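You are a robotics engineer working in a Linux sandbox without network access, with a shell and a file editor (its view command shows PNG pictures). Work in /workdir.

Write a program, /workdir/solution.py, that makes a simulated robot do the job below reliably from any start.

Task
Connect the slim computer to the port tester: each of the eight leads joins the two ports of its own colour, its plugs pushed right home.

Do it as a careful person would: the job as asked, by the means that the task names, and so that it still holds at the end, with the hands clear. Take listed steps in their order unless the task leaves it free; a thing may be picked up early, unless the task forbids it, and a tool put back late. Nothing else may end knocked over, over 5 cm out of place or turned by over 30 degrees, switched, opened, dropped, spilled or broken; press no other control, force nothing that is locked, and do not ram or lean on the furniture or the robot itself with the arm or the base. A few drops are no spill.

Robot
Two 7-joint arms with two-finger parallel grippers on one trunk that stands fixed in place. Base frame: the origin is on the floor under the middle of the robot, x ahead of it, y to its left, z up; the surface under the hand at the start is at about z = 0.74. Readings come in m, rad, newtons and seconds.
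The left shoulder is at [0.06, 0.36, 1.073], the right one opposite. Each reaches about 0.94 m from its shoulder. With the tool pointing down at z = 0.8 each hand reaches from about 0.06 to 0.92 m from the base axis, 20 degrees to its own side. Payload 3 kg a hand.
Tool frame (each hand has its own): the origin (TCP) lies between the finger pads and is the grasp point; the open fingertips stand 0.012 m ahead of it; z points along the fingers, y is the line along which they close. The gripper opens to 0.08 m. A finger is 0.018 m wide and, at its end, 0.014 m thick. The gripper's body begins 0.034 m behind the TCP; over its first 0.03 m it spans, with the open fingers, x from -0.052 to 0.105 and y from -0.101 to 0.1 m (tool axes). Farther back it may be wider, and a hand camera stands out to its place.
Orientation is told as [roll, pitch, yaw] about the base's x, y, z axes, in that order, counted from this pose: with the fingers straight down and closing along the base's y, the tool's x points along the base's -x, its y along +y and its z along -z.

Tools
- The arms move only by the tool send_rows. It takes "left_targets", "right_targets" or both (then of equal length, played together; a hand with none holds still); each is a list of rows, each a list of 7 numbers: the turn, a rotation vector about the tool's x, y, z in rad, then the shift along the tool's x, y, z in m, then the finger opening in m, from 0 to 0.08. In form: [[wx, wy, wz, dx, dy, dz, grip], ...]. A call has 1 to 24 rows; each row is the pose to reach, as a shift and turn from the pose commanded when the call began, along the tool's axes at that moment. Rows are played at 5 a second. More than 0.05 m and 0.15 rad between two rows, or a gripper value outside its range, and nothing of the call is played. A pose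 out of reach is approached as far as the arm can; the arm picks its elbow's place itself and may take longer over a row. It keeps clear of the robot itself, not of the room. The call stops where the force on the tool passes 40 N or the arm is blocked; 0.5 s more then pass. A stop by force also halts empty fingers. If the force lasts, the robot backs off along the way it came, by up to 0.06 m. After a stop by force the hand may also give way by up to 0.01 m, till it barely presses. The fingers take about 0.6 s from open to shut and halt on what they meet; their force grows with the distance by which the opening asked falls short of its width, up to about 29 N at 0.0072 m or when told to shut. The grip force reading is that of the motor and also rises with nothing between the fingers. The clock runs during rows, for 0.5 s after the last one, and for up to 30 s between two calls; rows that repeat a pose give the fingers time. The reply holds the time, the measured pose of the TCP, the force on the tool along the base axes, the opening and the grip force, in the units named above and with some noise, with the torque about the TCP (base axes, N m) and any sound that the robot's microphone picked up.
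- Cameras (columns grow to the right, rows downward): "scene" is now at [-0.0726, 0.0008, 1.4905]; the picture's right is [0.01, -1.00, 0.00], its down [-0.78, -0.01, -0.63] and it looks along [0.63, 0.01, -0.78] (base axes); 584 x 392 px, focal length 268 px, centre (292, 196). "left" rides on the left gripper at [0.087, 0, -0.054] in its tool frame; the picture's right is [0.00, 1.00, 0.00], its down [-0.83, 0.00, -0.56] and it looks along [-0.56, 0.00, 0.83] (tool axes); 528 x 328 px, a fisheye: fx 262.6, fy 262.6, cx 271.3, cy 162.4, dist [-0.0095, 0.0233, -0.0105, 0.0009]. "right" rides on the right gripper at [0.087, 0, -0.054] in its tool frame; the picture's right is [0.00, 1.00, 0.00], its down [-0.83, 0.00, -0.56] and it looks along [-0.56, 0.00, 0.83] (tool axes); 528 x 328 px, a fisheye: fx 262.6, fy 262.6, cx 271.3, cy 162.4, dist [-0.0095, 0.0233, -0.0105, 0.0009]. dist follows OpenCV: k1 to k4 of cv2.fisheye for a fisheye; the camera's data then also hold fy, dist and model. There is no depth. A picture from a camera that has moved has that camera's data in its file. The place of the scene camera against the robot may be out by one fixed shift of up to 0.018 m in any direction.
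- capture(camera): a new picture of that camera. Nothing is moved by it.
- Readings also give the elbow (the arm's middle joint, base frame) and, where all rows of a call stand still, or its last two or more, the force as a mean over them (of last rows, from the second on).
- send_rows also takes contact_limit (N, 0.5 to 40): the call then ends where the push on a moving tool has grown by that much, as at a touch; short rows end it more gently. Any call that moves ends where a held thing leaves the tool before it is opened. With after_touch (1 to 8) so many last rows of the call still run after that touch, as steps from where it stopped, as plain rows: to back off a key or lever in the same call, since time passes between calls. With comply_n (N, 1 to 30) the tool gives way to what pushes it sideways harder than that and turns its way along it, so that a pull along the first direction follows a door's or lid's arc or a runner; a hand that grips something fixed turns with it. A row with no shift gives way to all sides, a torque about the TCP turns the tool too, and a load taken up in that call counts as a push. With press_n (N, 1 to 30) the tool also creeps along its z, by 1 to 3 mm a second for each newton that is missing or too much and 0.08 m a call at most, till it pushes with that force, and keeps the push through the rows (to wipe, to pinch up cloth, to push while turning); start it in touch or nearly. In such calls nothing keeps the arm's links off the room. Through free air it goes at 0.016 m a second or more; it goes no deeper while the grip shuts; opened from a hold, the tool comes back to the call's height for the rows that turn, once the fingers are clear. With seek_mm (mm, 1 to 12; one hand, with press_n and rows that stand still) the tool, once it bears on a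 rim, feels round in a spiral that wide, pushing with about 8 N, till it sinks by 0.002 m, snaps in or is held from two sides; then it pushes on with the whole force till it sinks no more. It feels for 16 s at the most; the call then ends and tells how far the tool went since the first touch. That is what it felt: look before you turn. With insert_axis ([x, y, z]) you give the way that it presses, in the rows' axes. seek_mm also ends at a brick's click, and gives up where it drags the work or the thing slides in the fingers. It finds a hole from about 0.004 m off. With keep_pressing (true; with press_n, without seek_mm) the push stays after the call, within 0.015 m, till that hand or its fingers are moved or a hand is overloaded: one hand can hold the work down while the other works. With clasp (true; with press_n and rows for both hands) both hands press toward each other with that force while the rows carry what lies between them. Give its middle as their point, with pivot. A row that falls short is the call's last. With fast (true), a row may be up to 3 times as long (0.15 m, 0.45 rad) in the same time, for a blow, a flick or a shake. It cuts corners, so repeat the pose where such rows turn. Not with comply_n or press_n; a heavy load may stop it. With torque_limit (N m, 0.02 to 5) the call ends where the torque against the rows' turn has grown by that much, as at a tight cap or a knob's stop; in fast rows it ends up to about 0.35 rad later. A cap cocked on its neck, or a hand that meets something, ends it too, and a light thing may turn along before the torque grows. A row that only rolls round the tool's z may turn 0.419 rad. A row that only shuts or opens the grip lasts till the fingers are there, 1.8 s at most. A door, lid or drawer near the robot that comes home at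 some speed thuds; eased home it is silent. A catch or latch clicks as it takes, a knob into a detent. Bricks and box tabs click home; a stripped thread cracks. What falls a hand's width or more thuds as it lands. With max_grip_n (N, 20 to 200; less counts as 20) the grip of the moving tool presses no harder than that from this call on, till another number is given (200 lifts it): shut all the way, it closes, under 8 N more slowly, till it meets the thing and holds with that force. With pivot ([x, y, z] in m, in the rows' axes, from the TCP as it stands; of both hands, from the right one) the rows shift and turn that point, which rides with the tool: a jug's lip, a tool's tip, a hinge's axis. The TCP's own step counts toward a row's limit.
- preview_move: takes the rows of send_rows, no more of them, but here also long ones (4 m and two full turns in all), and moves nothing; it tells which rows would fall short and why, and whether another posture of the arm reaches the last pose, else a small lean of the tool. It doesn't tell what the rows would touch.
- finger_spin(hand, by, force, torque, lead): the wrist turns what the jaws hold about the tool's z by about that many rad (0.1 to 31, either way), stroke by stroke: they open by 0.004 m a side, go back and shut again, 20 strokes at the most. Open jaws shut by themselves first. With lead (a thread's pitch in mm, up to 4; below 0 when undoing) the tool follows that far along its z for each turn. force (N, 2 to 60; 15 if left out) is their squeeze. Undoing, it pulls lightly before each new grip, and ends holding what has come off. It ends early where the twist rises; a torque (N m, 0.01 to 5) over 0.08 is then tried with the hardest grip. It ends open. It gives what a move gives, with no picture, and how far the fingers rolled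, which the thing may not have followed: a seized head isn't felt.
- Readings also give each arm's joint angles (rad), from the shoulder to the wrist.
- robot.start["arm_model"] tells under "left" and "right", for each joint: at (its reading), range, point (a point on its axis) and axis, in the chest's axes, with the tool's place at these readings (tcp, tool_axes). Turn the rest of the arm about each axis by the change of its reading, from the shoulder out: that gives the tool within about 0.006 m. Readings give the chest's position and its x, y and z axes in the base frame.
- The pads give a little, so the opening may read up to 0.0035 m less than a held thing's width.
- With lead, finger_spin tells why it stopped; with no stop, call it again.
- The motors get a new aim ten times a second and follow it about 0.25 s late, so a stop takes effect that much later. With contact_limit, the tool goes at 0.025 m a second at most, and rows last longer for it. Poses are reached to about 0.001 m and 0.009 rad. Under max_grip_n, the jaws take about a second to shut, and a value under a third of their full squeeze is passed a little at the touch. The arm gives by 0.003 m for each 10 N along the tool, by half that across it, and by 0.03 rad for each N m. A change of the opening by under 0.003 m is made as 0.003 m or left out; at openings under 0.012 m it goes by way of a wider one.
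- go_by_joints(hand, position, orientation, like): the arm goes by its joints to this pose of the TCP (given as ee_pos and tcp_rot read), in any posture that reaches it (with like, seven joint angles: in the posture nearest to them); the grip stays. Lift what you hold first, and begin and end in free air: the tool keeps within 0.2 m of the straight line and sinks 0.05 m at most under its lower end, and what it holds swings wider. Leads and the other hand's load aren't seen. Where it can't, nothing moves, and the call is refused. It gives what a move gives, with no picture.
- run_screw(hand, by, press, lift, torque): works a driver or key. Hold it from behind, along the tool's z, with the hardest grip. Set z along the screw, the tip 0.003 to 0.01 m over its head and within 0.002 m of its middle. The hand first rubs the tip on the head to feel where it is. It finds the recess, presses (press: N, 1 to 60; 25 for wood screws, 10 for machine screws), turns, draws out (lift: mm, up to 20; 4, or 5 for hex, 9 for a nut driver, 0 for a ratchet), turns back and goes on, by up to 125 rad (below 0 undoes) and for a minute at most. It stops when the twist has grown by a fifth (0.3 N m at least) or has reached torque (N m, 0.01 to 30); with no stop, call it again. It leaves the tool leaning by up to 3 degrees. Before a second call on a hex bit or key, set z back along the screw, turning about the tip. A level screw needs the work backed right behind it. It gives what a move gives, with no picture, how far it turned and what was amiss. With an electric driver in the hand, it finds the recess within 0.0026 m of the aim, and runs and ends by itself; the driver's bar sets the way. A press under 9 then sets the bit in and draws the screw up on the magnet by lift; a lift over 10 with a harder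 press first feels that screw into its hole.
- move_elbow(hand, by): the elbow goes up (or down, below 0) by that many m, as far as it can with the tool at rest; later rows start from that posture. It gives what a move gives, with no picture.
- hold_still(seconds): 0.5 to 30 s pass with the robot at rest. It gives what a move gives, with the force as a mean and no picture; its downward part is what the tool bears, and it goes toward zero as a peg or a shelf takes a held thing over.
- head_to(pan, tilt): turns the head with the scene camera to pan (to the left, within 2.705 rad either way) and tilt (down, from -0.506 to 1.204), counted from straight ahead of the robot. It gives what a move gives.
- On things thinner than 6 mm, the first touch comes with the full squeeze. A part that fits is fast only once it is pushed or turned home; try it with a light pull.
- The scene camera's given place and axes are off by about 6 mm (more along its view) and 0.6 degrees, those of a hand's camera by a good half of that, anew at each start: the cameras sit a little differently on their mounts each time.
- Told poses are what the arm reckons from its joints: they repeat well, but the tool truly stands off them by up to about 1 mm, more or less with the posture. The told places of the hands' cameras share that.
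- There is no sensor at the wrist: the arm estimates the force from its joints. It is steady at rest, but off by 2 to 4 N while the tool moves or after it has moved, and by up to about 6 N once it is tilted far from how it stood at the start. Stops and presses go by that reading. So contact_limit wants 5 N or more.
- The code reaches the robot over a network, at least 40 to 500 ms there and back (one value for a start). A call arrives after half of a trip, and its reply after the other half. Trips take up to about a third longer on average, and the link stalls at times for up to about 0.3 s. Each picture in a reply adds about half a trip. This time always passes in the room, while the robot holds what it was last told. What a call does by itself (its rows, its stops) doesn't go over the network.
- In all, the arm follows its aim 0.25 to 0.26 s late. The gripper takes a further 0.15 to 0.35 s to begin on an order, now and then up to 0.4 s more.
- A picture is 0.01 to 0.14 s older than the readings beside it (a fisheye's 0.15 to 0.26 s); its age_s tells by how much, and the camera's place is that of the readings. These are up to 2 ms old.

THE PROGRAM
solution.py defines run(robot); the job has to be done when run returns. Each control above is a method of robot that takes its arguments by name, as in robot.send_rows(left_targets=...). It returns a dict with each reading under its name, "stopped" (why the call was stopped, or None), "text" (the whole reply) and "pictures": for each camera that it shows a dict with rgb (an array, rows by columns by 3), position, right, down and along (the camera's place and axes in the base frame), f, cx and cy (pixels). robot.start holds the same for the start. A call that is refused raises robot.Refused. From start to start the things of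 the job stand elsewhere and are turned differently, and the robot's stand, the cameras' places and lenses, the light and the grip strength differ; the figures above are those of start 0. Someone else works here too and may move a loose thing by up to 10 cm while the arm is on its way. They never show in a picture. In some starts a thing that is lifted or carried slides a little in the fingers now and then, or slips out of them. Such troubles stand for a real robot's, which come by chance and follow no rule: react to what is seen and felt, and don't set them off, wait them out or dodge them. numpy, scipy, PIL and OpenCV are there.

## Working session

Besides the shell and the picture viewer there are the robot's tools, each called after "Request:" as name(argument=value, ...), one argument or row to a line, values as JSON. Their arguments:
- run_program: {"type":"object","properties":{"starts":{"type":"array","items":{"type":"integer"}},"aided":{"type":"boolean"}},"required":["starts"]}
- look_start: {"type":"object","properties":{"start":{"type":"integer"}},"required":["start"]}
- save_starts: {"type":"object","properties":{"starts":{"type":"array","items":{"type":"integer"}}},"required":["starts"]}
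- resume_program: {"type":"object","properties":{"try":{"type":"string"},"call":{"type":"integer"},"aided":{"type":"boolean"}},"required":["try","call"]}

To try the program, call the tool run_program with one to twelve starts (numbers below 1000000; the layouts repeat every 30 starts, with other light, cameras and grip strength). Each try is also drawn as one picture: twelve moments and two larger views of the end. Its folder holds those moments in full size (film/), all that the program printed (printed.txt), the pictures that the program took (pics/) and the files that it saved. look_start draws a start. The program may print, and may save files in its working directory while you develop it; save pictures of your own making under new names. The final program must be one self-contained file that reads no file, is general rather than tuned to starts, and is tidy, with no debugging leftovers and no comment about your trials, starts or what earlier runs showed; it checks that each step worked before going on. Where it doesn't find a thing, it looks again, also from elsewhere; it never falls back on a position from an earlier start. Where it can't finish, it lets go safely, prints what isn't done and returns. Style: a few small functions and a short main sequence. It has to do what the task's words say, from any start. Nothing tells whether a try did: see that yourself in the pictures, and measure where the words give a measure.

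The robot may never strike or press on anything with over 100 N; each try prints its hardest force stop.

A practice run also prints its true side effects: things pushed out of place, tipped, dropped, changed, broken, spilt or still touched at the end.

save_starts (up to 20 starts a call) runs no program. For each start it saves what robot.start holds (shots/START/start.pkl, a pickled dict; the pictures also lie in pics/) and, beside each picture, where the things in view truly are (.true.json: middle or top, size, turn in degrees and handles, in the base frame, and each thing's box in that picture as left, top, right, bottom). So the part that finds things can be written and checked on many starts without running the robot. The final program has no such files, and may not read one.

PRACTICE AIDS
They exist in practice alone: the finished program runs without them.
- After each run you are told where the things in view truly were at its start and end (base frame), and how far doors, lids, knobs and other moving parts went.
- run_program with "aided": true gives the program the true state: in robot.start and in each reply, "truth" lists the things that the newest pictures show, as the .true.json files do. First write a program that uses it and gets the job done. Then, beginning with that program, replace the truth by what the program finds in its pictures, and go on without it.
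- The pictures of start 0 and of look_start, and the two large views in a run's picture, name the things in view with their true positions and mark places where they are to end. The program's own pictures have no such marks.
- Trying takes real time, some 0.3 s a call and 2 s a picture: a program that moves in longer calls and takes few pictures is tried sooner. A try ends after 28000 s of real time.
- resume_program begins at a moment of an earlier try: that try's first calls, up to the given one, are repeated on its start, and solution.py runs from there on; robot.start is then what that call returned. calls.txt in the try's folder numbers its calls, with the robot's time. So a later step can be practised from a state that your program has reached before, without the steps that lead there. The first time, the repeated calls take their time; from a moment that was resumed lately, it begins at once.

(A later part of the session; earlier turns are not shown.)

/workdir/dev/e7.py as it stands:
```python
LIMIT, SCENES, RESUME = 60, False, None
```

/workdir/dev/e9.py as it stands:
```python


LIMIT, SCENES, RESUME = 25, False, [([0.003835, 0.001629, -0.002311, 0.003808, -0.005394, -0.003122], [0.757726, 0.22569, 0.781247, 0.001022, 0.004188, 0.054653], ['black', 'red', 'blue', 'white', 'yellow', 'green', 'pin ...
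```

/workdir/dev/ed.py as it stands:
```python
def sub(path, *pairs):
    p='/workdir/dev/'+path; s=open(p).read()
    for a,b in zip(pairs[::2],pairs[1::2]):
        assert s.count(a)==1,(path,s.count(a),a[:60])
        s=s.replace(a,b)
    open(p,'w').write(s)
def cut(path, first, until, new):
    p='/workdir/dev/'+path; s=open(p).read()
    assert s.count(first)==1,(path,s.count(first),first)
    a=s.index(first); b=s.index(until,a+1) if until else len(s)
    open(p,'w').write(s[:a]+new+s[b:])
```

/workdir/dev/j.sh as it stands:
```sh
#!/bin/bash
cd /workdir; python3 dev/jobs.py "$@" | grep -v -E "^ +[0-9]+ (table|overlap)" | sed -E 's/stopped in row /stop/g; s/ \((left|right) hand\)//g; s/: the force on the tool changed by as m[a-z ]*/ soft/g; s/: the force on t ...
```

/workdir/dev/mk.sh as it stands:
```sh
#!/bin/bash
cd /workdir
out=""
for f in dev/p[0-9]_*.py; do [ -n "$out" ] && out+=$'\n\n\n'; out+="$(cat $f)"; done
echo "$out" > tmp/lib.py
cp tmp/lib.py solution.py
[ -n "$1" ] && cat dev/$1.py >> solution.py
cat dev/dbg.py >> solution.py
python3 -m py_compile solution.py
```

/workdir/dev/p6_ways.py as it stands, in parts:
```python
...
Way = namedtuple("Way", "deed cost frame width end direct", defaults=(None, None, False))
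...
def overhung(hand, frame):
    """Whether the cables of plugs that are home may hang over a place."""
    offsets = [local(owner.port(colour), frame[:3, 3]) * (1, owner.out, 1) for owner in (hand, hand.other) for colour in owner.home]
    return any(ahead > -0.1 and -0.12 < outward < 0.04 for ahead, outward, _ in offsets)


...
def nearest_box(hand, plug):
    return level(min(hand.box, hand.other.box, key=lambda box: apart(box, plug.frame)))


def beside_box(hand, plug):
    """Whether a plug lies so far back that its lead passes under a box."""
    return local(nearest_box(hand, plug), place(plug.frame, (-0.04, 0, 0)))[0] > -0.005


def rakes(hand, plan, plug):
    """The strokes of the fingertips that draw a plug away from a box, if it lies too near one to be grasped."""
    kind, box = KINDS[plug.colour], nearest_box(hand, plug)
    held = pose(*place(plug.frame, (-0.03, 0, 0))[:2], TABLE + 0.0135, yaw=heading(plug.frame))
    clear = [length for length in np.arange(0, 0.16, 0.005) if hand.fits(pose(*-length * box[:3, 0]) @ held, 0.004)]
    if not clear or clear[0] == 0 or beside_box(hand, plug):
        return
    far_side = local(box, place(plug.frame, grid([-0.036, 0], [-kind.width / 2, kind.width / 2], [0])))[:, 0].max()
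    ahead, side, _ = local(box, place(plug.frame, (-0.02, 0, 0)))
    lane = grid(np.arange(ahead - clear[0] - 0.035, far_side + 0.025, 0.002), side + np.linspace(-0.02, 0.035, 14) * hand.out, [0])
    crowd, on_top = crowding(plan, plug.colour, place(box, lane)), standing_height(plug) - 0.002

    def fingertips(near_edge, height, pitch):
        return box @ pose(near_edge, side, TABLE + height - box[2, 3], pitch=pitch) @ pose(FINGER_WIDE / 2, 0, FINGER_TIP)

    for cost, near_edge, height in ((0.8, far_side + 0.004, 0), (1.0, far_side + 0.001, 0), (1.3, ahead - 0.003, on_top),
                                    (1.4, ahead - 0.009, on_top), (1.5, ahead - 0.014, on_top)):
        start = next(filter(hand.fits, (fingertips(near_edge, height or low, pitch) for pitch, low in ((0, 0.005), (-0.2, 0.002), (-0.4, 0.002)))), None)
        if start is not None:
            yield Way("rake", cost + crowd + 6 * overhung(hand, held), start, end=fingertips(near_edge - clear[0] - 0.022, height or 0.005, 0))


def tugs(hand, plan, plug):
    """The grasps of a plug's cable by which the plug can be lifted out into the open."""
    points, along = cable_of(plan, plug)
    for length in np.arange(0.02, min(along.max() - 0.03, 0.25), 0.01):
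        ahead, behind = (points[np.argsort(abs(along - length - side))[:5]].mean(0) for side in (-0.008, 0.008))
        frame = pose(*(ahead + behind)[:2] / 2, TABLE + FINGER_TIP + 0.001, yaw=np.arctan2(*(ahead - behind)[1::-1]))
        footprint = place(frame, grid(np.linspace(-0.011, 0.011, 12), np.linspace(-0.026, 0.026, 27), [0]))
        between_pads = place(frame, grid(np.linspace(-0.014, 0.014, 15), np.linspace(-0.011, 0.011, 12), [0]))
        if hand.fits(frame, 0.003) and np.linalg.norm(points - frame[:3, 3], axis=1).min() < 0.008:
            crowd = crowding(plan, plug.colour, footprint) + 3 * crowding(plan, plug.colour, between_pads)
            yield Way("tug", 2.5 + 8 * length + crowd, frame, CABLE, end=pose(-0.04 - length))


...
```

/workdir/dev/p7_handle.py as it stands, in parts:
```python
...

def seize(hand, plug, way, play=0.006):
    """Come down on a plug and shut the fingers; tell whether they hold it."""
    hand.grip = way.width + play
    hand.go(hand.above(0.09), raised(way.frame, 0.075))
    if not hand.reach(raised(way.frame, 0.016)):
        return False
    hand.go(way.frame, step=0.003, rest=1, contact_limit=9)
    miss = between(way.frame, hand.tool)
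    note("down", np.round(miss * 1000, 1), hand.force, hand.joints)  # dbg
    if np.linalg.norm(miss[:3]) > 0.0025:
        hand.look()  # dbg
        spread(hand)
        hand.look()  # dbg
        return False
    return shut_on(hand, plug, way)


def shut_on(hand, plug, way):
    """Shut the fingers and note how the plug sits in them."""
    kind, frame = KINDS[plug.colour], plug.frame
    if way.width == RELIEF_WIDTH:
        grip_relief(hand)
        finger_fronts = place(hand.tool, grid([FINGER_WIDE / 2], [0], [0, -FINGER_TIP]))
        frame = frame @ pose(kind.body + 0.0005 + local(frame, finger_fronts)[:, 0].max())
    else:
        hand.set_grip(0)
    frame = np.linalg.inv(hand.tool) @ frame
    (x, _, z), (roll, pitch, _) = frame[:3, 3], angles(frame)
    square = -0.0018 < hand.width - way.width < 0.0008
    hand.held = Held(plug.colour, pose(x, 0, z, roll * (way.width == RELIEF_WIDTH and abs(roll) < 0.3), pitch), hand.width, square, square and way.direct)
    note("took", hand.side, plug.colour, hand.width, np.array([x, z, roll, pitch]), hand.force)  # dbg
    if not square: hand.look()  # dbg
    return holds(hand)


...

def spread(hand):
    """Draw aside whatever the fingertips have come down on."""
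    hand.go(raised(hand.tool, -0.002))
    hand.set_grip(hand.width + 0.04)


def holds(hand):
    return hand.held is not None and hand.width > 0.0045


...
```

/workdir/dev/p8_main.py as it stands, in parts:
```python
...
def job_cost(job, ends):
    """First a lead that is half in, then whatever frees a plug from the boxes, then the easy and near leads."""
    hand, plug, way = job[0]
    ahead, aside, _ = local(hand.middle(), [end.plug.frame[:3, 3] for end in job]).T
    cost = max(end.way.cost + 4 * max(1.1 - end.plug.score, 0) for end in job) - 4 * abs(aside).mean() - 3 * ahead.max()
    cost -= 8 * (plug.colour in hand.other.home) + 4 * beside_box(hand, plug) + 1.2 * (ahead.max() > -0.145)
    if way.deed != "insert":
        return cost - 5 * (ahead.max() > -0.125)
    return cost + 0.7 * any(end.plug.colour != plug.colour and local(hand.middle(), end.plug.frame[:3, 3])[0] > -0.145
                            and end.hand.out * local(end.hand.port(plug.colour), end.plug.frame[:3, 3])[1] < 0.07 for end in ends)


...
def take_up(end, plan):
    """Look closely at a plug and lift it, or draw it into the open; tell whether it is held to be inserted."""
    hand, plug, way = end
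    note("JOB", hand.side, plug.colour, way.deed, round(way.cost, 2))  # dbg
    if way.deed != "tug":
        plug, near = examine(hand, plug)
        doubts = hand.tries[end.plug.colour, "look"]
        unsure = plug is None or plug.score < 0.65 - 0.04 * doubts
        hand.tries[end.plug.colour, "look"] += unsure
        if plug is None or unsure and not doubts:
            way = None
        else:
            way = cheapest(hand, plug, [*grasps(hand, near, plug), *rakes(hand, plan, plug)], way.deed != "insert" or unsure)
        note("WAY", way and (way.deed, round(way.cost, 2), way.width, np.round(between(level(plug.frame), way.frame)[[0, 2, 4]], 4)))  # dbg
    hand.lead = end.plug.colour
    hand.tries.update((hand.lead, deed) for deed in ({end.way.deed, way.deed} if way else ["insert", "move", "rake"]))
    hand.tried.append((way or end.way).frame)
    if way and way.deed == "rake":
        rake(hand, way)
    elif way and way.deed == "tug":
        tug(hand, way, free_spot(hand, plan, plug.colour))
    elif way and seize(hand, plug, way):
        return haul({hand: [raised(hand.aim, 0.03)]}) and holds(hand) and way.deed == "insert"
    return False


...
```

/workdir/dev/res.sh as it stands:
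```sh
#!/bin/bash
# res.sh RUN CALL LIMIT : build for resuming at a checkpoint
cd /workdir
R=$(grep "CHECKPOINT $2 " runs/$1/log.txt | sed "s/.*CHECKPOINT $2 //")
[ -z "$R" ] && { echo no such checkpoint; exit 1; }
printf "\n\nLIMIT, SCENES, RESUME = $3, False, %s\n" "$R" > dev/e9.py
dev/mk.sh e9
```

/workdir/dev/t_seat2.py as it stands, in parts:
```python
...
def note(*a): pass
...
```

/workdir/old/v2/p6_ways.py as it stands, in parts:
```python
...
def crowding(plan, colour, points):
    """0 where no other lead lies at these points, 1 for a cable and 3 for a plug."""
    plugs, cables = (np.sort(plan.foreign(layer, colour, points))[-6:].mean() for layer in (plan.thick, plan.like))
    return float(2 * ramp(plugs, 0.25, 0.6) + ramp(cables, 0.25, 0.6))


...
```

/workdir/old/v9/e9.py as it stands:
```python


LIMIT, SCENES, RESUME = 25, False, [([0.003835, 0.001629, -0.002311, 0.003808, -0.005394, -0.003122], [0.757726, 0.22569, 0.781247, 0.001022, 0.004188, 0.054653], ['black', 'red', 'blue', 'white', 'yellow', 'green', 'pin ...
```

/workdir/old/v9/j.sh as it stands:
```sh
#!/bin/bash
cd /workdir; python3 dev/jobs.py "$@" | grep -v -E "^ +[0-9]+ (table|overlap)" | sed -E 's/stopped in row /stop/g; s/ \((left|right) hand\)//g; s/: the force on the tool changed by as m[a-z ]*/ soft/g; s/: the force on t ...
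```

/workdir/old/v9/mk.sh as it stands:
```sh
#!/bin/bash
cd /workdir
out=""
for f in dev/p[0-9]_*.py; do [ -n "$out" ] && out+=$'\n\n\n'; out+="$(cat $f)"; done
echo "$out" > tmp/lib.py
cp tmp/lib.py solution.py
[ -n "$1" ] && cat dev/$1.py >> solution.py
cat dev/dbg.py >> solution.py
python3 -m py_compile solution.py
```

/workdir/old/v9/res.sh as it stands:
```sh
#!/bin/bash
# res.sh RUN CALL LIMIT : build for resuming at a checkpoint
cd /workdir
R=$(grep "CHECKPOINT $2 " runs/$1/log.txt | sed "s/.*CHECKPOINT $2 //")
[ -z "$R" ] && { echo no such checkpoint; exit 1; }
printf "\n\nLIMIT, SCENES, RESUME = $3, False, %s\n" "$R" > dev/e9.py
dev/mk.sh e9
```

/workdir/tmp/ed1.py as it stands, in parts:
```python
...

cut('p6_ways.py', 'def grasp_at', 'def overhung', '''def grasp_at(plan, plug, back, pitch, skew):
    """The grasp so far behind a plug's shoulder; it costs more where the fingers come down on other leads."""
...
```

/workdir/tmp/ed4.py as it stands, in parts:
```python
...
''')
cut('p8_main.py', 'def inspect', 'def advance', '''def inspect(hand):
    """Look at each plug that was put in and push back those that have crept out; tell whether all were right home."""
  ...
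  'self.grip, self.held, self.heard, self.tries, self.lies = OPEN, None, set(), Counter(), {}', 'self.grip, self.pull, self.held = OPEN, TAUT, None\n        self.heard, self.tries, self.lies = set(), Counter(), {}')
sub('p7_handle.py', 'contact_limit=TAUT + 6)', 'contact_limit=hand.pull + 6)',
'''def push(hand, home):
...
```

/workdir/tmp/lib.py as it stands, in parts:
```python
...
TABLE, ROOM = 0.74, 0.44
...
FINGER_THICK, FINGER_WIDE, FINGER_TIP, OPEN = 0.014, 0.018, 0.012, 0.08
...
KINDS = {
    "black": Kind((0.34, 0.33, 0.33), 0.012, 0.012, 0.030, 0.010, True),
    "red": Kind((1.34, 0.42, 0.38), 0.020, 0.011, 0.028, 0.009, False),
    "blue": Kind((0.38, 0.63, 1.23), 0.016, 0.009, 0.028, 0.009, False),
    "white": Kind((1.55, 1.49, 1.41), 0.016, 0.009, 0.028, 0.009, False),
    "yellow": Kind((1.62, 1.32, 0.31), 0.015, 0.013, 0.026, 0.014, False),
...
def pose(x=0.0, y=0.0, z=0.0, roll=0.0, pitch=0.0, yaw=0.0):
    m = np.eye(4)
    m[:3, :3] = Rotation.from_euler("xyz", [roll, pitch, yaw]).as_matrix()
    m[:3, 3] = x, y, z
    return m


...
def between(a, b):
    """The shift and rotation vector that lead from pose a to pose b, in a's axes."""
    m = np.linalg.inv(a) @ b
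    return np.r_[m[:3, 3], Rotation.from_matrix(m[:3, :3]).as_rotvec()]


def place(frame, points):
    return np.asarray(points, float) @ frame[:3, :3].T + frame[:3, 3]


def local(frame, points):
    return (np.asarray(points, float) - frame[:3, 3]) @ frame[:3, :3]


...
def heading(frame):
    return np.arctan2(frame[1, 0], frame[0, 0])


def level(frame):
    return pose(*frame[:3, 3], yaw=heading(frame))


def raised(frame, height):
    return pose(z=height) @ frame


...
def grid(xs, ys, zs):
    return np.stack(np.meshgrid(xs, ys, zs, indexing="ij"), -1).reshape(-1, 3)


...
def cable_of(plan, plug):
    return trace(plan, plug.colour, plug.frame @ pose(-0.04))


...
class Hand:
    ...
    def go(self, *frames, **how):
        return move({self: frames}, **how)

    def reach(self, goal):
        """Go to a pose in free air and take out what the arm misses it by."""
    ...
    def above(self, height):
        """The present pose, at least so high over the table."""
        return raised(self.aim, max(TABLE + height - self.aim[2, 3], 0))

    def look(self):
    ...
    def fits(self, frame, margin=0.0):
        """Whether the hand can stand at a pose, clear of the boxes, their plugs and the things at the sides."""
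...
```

View /workdir/tmp/b.png

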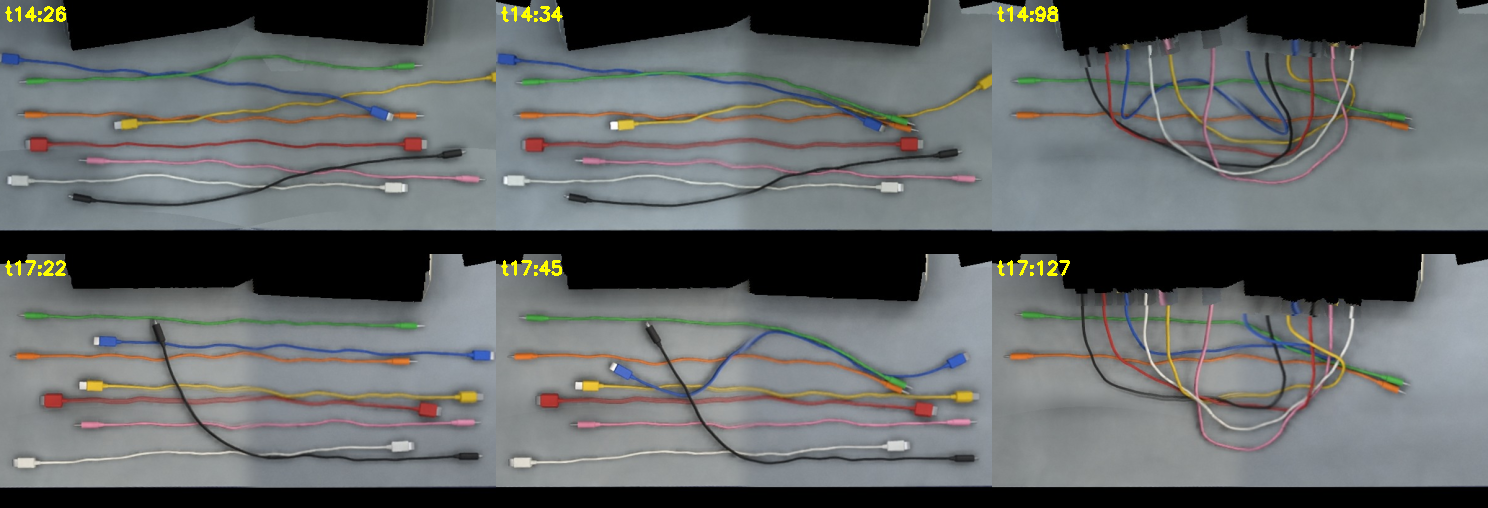

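View /workdir/tmp/a.png

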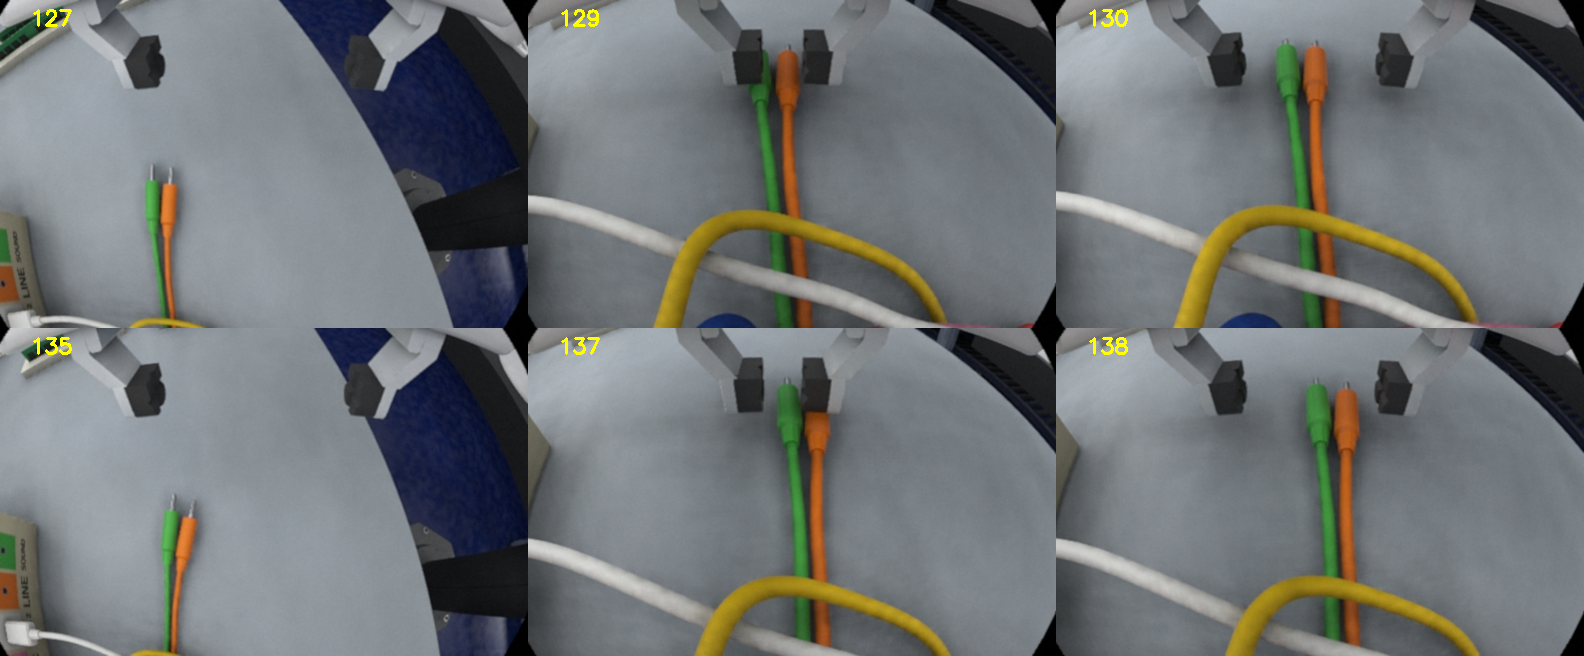

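```bash
cd /workdir; python3 - <<'E'
import sys; sys.path.insert(0,'/workdir/dev')
from ed import *
cut('p6_ways.py','def rakes(','def tugs(','''def hooks(plan, plug, box):
    """Where fingertips can get behind a plug or its cable (box frame), each with its deed, its cost and the plug's lag."""
    x, y, _ = local(box, place(plug.frame, grid([-0.036, 0], np.array([-0.5, 0.5]) * KINDS[plug.colour].width, [0]))).T
    yield "rake", 0.8, x.max() + 0.004, y.mean(), 0.022
    yield "rake", 1.0, x.max() + 0.001, y.mean(), 0.022
    points, along = cable_of(plan, plug)
    x, y, _ = local(box, points).T
    for length in np.arange(0.02, min(along.max() - 0.03, 0.2), 0.02):
        stretch = np.argsort(abs(along - length))[:20]
        yield "comb", 2 + 6 * length, x[stretch].max() + 0.004, y[stretch].mean(), 0.02 + 0.5 * length


def rakes(hand, plan, plug):
    """The strokes of the fingertips that draw a plug away from a box, if it lies too near one to be grasped."""
    box = nearest_box(hand, plug)
    held = pose(*place(plug.frame, (-0.03, 0, 0))[:2], TABLE + 0.0135, yaw=heading(plug.frame))
    need = next((length for length in np.arange(0, 0.16, 0.005) if hand.fits(pose(*-length * box[:3, 0]) @ held, 0.004)), 0)
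    for deed, cost, behind, side, lag in hooks(plan, plug, box) if need and not beside_box(hand, plug) else []:
        def fingertips(ahead, pitch):
            height = 0.005 if deed == "rake" and not pitch else 0.0017
            return box @ pose(ahead, side, TABLE + height - box[2, 3], pitch=pitch) @ pose(FINGER_WIDE / 2, 0, FINGER_TIP)

        start = next(filter(hand.fits, (fingertips(behind, pitch) for pitch in (0, -0.2, -0.4))), None)
        lane = grid(np.arange(-need - lag - 0.02, 0.021, 0.002) + behind, side + np.linspace(-0.02, 0.035, 14) * hand.out, [0])
        if start is not None:
            cost += crowding(plan, plug.colour, place(box, lane)) + 6 * overhung(hand, start)
            yield Way(deed, cost, start, end=fingertips(behind - need - lag, 0))


''')
cut('p7_handle.py','def seize(','def shut_on(','''def ease_to(hand, frame, limit=9):
    """Go gently to a pose; tell whether nothing was in the way."""
    hand.go(frame, step=0.003, rest=1, contact_limit=limit)
    note("down", np.round(between(frame, hand.tool) * 1000, 1), hand.force, hand.joints)  # dbg
    return np.linalg.norm(between(frame, hand.tool)[:3]) < 0.0025


def seize(hand, plug, way):
    """Take a plug from above or, if the fingers land on a neighbour, by sliding along it from ahead; tell whether it is held."""
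    hand.grip = way.width + 0.006
    hand.go(hand.above(0.09), raised(way.frame, 0.075))
    for ahead in (0, 0.05, 0.075):
        spot = pose(*ahead * level(plug.frame)[:3, 0]) @ way.frame
        if not (hand.fits(spot) and hand.reach(raised(spot, 0.016))):
            break
        if ease_to(hand, spot):
            if ahead: hand.look(); note("SLIDE", ahead)  # dbg
            return (not ahead or ease_to(hand, way.frame, 12)) and shut_on(hand, plug, way)
        hand.look()  # dbg
        hand.go(raised(spot, 0.016))
    return False


''')
cut('p7_handle.py','def spread(','def holds(','')
sub('p7_handle.py','''    if not square: hand.look()  # dbg''','''    if not square or SCENES: hand.look()  # dbg''')
sub('p8_main.py','''    if way.deed != "tug":
''','''    if way.deed not in ("tug", "comb"):
''','''    if way and way.deed == "rake":''','''    if way and way.deed in ("rake", "comb"):''',
'cost - 5 * (ahead.max() > -0.125)','cost - 6 * (ahead.max() > -0.125)')
E
grep -n "CHECKPOINT" runs/042_start17/log.txt | cut -c1-50 | tr '\n' ' '; cat dev/jobs.py
```

```text
30:[65 t=113 p26] CHECKPOINT 65 [([-0.000735, -0.0 59:[90 t=177 p33] CHECKPOINT 90 [([-0.000735, -0.0 86:[112 t=229 p41] CHECKPOINT 112 [([-0.000735, -0 150:[176 t=337 p51] CHECKPOINT 176 [([-0.000735, - 175:[202 t=392 p59] CHECKPOINT 202 [([-0.000735, - 241:[269 t=504 p69] CHECKPOINT 269 [([-0.000735, - 299:[330 t=607 p79] CHECKPOINT 330 [([-0.000735, - 357:[394 t=713 p89] CHECKPOINT 394 [([-0.000735, - 377:[421 t=768 p97] CHECKPOINT 421 [([-0.000735, - 432:[484 t=870 p107] CHECKPOINT 484 [([-0.000735,  451:[510 t=931 p113] CHECKPOINT 510 [([-0.000735,  511:[581 t=1048 p123] CHECKPOINT 581 [([-0.000735, 527:[607 t=1104 p131] CHECKPOINT 607 [([-0.000735, 543:[634 t=1158 p139] CHECKPOINT 634 [([-0.000735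, 559:[661 t=1212 p147] CHECKPOINT 661 [([-0.000735, 575:[685 t=1264 p155] CHECKPOINT 685 [([-0.000735, 591:[709 t=1318 p163] CHECKPOINT 709 [([-0.000735, 607:[733 t=1368 p171] CHECKPOINT 733 [([-0.000735, 623:[760 t=1425 p179] CHECKPOINT 760 [([-0.000735, 639:[787 t=1478 p187] CHECKPOINT 787 [([-0.000735, 655:[811 t=1530 p195] CHECKPOINT 811 [([-0.000735, 670:[838 t=1588 p203] CHECKPOINT 838 [([-0.000735, 681:[859 t=1655 p209] CHECKPOINT 859 [([-0.000735, 696:[882 t=1708 p217] CHECKPOINT 882 [([-0.000735, 713:[905 t=1764 p223] CHECKPOINT 905 [([-0.000735, 724:[927 t=1834 p229] CHECKPOINT 927 [([-0.000735, 741:[951 t=1894 p235] CHECKPOINT 951 [([-0.000735, 807:[1049 t=2079 p248] CHECKPOINT 1049 [([-0.00073 860:[1117 t=2194 p258] CHECKPOINT 1117 [([-0.00073 import sys,re
# one line per job
for run in sys.argv[1:]:
    print('==',run); cur=''
    for l in open(f'/workdir/runs/{run}/log.txt'):
        m=re.match(r'\[(\d+) t=\d+ p(\d+)\] (.*)',l)
        if not m: continue
        c,p,t=m.groups(); t=re.sub(r'np.float64\(([^)]*)\)',r'\1',re.sub(r' +',' ',t)).strip().replace('[ ','[').replace(' ]',']')
        if t.startswith('JOB'):
            if cur: print(cur)
            w=t.split(); cur=f'{c} p{p} {w[1][0].upper()}{w[2][:3]} {w[3]} {w[4]}:'
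        elif t.startswith('fit'):
            w=t.split(); cur+=f' fit{w[2]}'; ro=float(re.findall(r'-?[\d.]+',t.split('[')[2])[0]); cur+=f' roll{ro:.1f}' if abs(ro)>.15 else ''
            e=[float(x) for x in re.findall(r'-?[\d.]+',t[t.rindex('['):])]
            if max(e)>2.2: cur+=f' up{e}'
        elif t.startswith('WAY'):
            m=re.match(r"WAY \('(\w+)', (?:np.float64\()?([-\d.]+)\)?, ([\d.]+), array\(\[(.*)\]",t)
            if m:
                v=[float(x) for x in m[4].split(',')]; cur+=f' {m[1]}({m[2]} b{-v[0]*1000:.0f}'+(f' p{v[2]:.2f}' if abs(v[2])>.01 else '')+')'
            elif 'rake' in t: cur+=' rake'
            else: cur+=' NOWAY'
        elif t.startswith('down') or t.startswith('rake down'):
            z=float(re.findall(r'-?[\d.]+',t)[2]); cur+=f' dn{z}' if abs(z)>1 else ''
            if t.startswith('rake'): cur+=' len'+t.split()[-1]
        elif t.startswith('took'): cur+=f' w{float(t.split()[3])*1000:.1f}'
        elif t.startswith('pushed'):
            w=t.replace(', ',',').split(); cur+=f' {"OK" if "snap" in t else "x"}{w[4]}'
        elif t.startswith('push '):
            if t.endswith(' 1') and not cur.endswith('~'): cur+=' ~'
        elif t.startswith('put'): cur+=' put'
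        elif t.startswith('relief'): cur+=f' r{float(t.split()[1])*1000:.1f}'
        elif t.startswith('edge'): cur+=' e'+'/'.join(t.split()[1:3])+('!' if float(t.split()[3])>.25 else '')
        elif t.startswith(('regrip','tug')): cur+=' '+' '.join(t.split()[:2])
        elif t.startswith('reply'):
            if 'heard: snap' not in t or '|' in t: cur+=' <'+re.sub(r'the commanded pose.*','',t[7:]).replace('heard: ','')[:70]+'>'
        elif t.startswith('box'):
            v=[float(x) for x in re.findall(r'-?[\d.]+',t[t.index('['):t.index(']')])]
            if max(map(abs,v[:3]))>1.5 or abs(v[5])>15 or int(t.split()[2])<90: cur+=f' BOX{t.split()[1][0]}{t.split()[2]}{[v[0],v[1],v[2],v[5]]}'
        elif t.startswith('end') :
            if 'NO WAY' in t: cur+=' noway:'+t.split()[2][0].upper()+t.split()[1][:3]
        elif t.startswith('TAUT'): cur+=' TAUT'
        elif t.startswith('body'): cur+=f' [{t}]' if .05<float(t.split()[2])<.6 else ''
        elif t.startswith('seat'): cur+=f' [{t}]' if t.split()[3]=='None' or float(t.split()[3])>.9 else ''
        elif t.startswith(('CHECK','joints')) or t.startswith('shows') and float(t.split()[3])>.8: pass
        elif t.startswith('overlap') and int(c)>50 and float(re.findall(r'-?[\d.]+',t)[2])<1.5: pass
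        elif t.startswith('off'):
            v=[abs(float(x)) for x in re.findall(r'-?[\d.]+',t)]; cur+=' '+t if max(v)>4 else ''
        else:
            if cur: print(cur); cur=''
            print('  ',c,t[:150])
    if cur: print(cur)
```

```bash
cd /workdir; dev/res.sh 042_start17 581 2; sed -i 's/^LIMIT, SCENES, RESUME = 2, False/LIMIT, SCENES, RESUME = 2, True/' solution.py; grep -c "2, True" solution.py
```

```text
1
```

Request:
resume_program(
  try="042_start17",
  call=581,
)

```text
start 17: the program ran to its end; ended at 1284 s after 149 calls; force stops 0; side effects: none; picture: runs/043_start17/film.png
truly, at the start (base frame, m): black test lead middle [0.521, -0.089, 0.745]; black test plug middle [0.688, 0.12, 0.747], turned -75.0 degrees; black test plug middle [0.489, -0.379, 0.746], turned -180.0 degrees; red test lead middle [0.578, -0.012, 0.742]; red test plug middle [0.58, 0.29, 0.745], turned 0.0 degrees; red test plug middle [0.564, -0.314, 0.745], turned 173.0 degrees; blue test lead middle [0.663, -0.099, 0.742]; blue test plug middle [0.675, 0.203, 0.744], turned -2.0 degrees; blue test plug middle [0.651, -0.402, 0.744], turned 178.0 degrees; white test lead middle [0.493, 0.033, 0.742]; white test plug middle [0.48, 0.335, 0.744], turned 0.0 degrees; white test plug middle [0.505, -0.27, 0.744], turned -178.0 degrees; yellow test lead middle [0.593, -0.077, 0.742]; yellow test plug middle [0.604, 0.226, 0.746], turned -2.0 degrees; yellow test plug middle [0.584, -0.38, 0.746], turned -180.0 degrees; green test lead middle [0.709, 0.019, 0.742]
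truly, at the end (base frame, m): black test lead middle [0.626, 0.037, 0.757]; black test plug middle [0.75, 0.23, 0.782], turned -89.0 degrees; black test plug middle [0.737, -0.098, 0.782], turned -91.0 degrees; red test lead middle [0.622, -0.007, 0.759]; red test plug middle [0.751, 0.2, 0.782], turned -89.0 degrees; red test plug middle [0.734, -0.158, 0.782], turned -90.0 degrees; blue test lead middle [0.668, -0.025, 0.758]; blue test plug middle [0.751, 0.17, 0.782], turned -89.0 degrees; blue test plug middle [0.739, -0.067, 0.782], turned -92.0 degrees; white test lead middle [0.609, -0.035, 0.758]; white test plug middle [0.751, 0.14, 0.782], turned -90.0 degrees; white test plug middle [0.732, -0.217, 0.782], turned -93.0 degrees; yellow test lead middle [0.619, -0.04, 0.758]; yellow test plug middle [0.754, 0.11, 0.782], turned -90.0 degrees; yellow test plug middle [0.74, -0.127, 0.782], turned -93.0 degrees; green test lead middle [0.659, -0.06, 0.754]
```

```bash
cd /workdir; W=220 dev/j.sh 043_start17; grep -E "down|SLIDE|took" runs/043_start17/log.txt | cut -c1-130
```

```text
== 043_start17
11 p6 Rgre insert 3.0: fit0.83 insert(3.0 b21) <stop6 soft> dn6.8
   24 SLIDE 0.05
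 w8.5
28 p11 Lgre insert 0.0: fit0.83 insert(0.0 b21) w8.8 e0.6/0.004 OK-1.0 e0.2/0.031 ~ OK0.5
87 p20 Lora insert 0.0: fit0.83 insert(0.0 b21) w8.8
97 p23 Rora insert 0.0: fit0.82 insert(0.03 b17) w8.5 e-0.0/-0.057 OK0.4 e0.9/-0.039 OK-0.2
[19 t=1074 p8] down [ 0.7  0.4  6.8 -3.  -0.   5.4] [ 1.6 -3.   0.9] [ 0.403  0.611 -0.211  2.128  0.295  0.431  1.854]
[23 t=1078 p9] down [ 0.4 -0.4 -0.1 -2.   0.  -3.6] [ 0.6 -2.   0.9] [ 0.332  0.59  -0.208  2.203  0.319  0.379  1.761]
[24 t=1078 p10] SLIDE 0.05
[25 t=1083 p10] down [-0.2 -0.7 -1.  -3.   0.  -3.6] [ 0.6 -2.5  0.3] [ 0.41   0.63  -0.213  2.122  0.311  0.421  1.852]
[26 t=1085 p10] took right green 0.0085 [ 0.021  -0.0093 -0.005  -0.002 ] [ 1.1 -2.3 -0.2]
[36 t=1099 p13] down [-0.1  0.4 -0.5  2.   4.   0.9] [ 1.1 -1.   0.8] [ 0.019  0.815  0.066  1.726 -0.079  0.606  1.644]
[37 t=1100 p13] took left green 0.0088 [ 0.0212 -0.0078 -0.002  -0.003 ] [ 1.2 -1.  -0.1]
[94 t=1193 p22] down [-0.2  0.6  0.   5.   2.   5.2] [ 1.5 -0.3  1.3] [-0.005  0.674  0.035  2.007 -0.044  0.466  1.705]
[95 t=1195 p22] took left orange 0.0088 [ 0.0212 -0.0084 -0.005  -0.002 ] [2.4 0.6 2. ]
[105 t=1210 p25] down [-0.1 -0.1 -0.9 -1.  -5.   1.5] [ 0.2 -1.3  0.8] [ 0.524  0.665 -0.267  2.075  0.374  0.452  1.869]
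[106 t=1211 p25] took right orange 0.0085 [ 0.0171 -0.0078  0.001   0.005 ] [ 0.2 -1.1  0.9]
```

```bash
cd /workdir; dev/mk.sh e7
```

```text
(no output)
```

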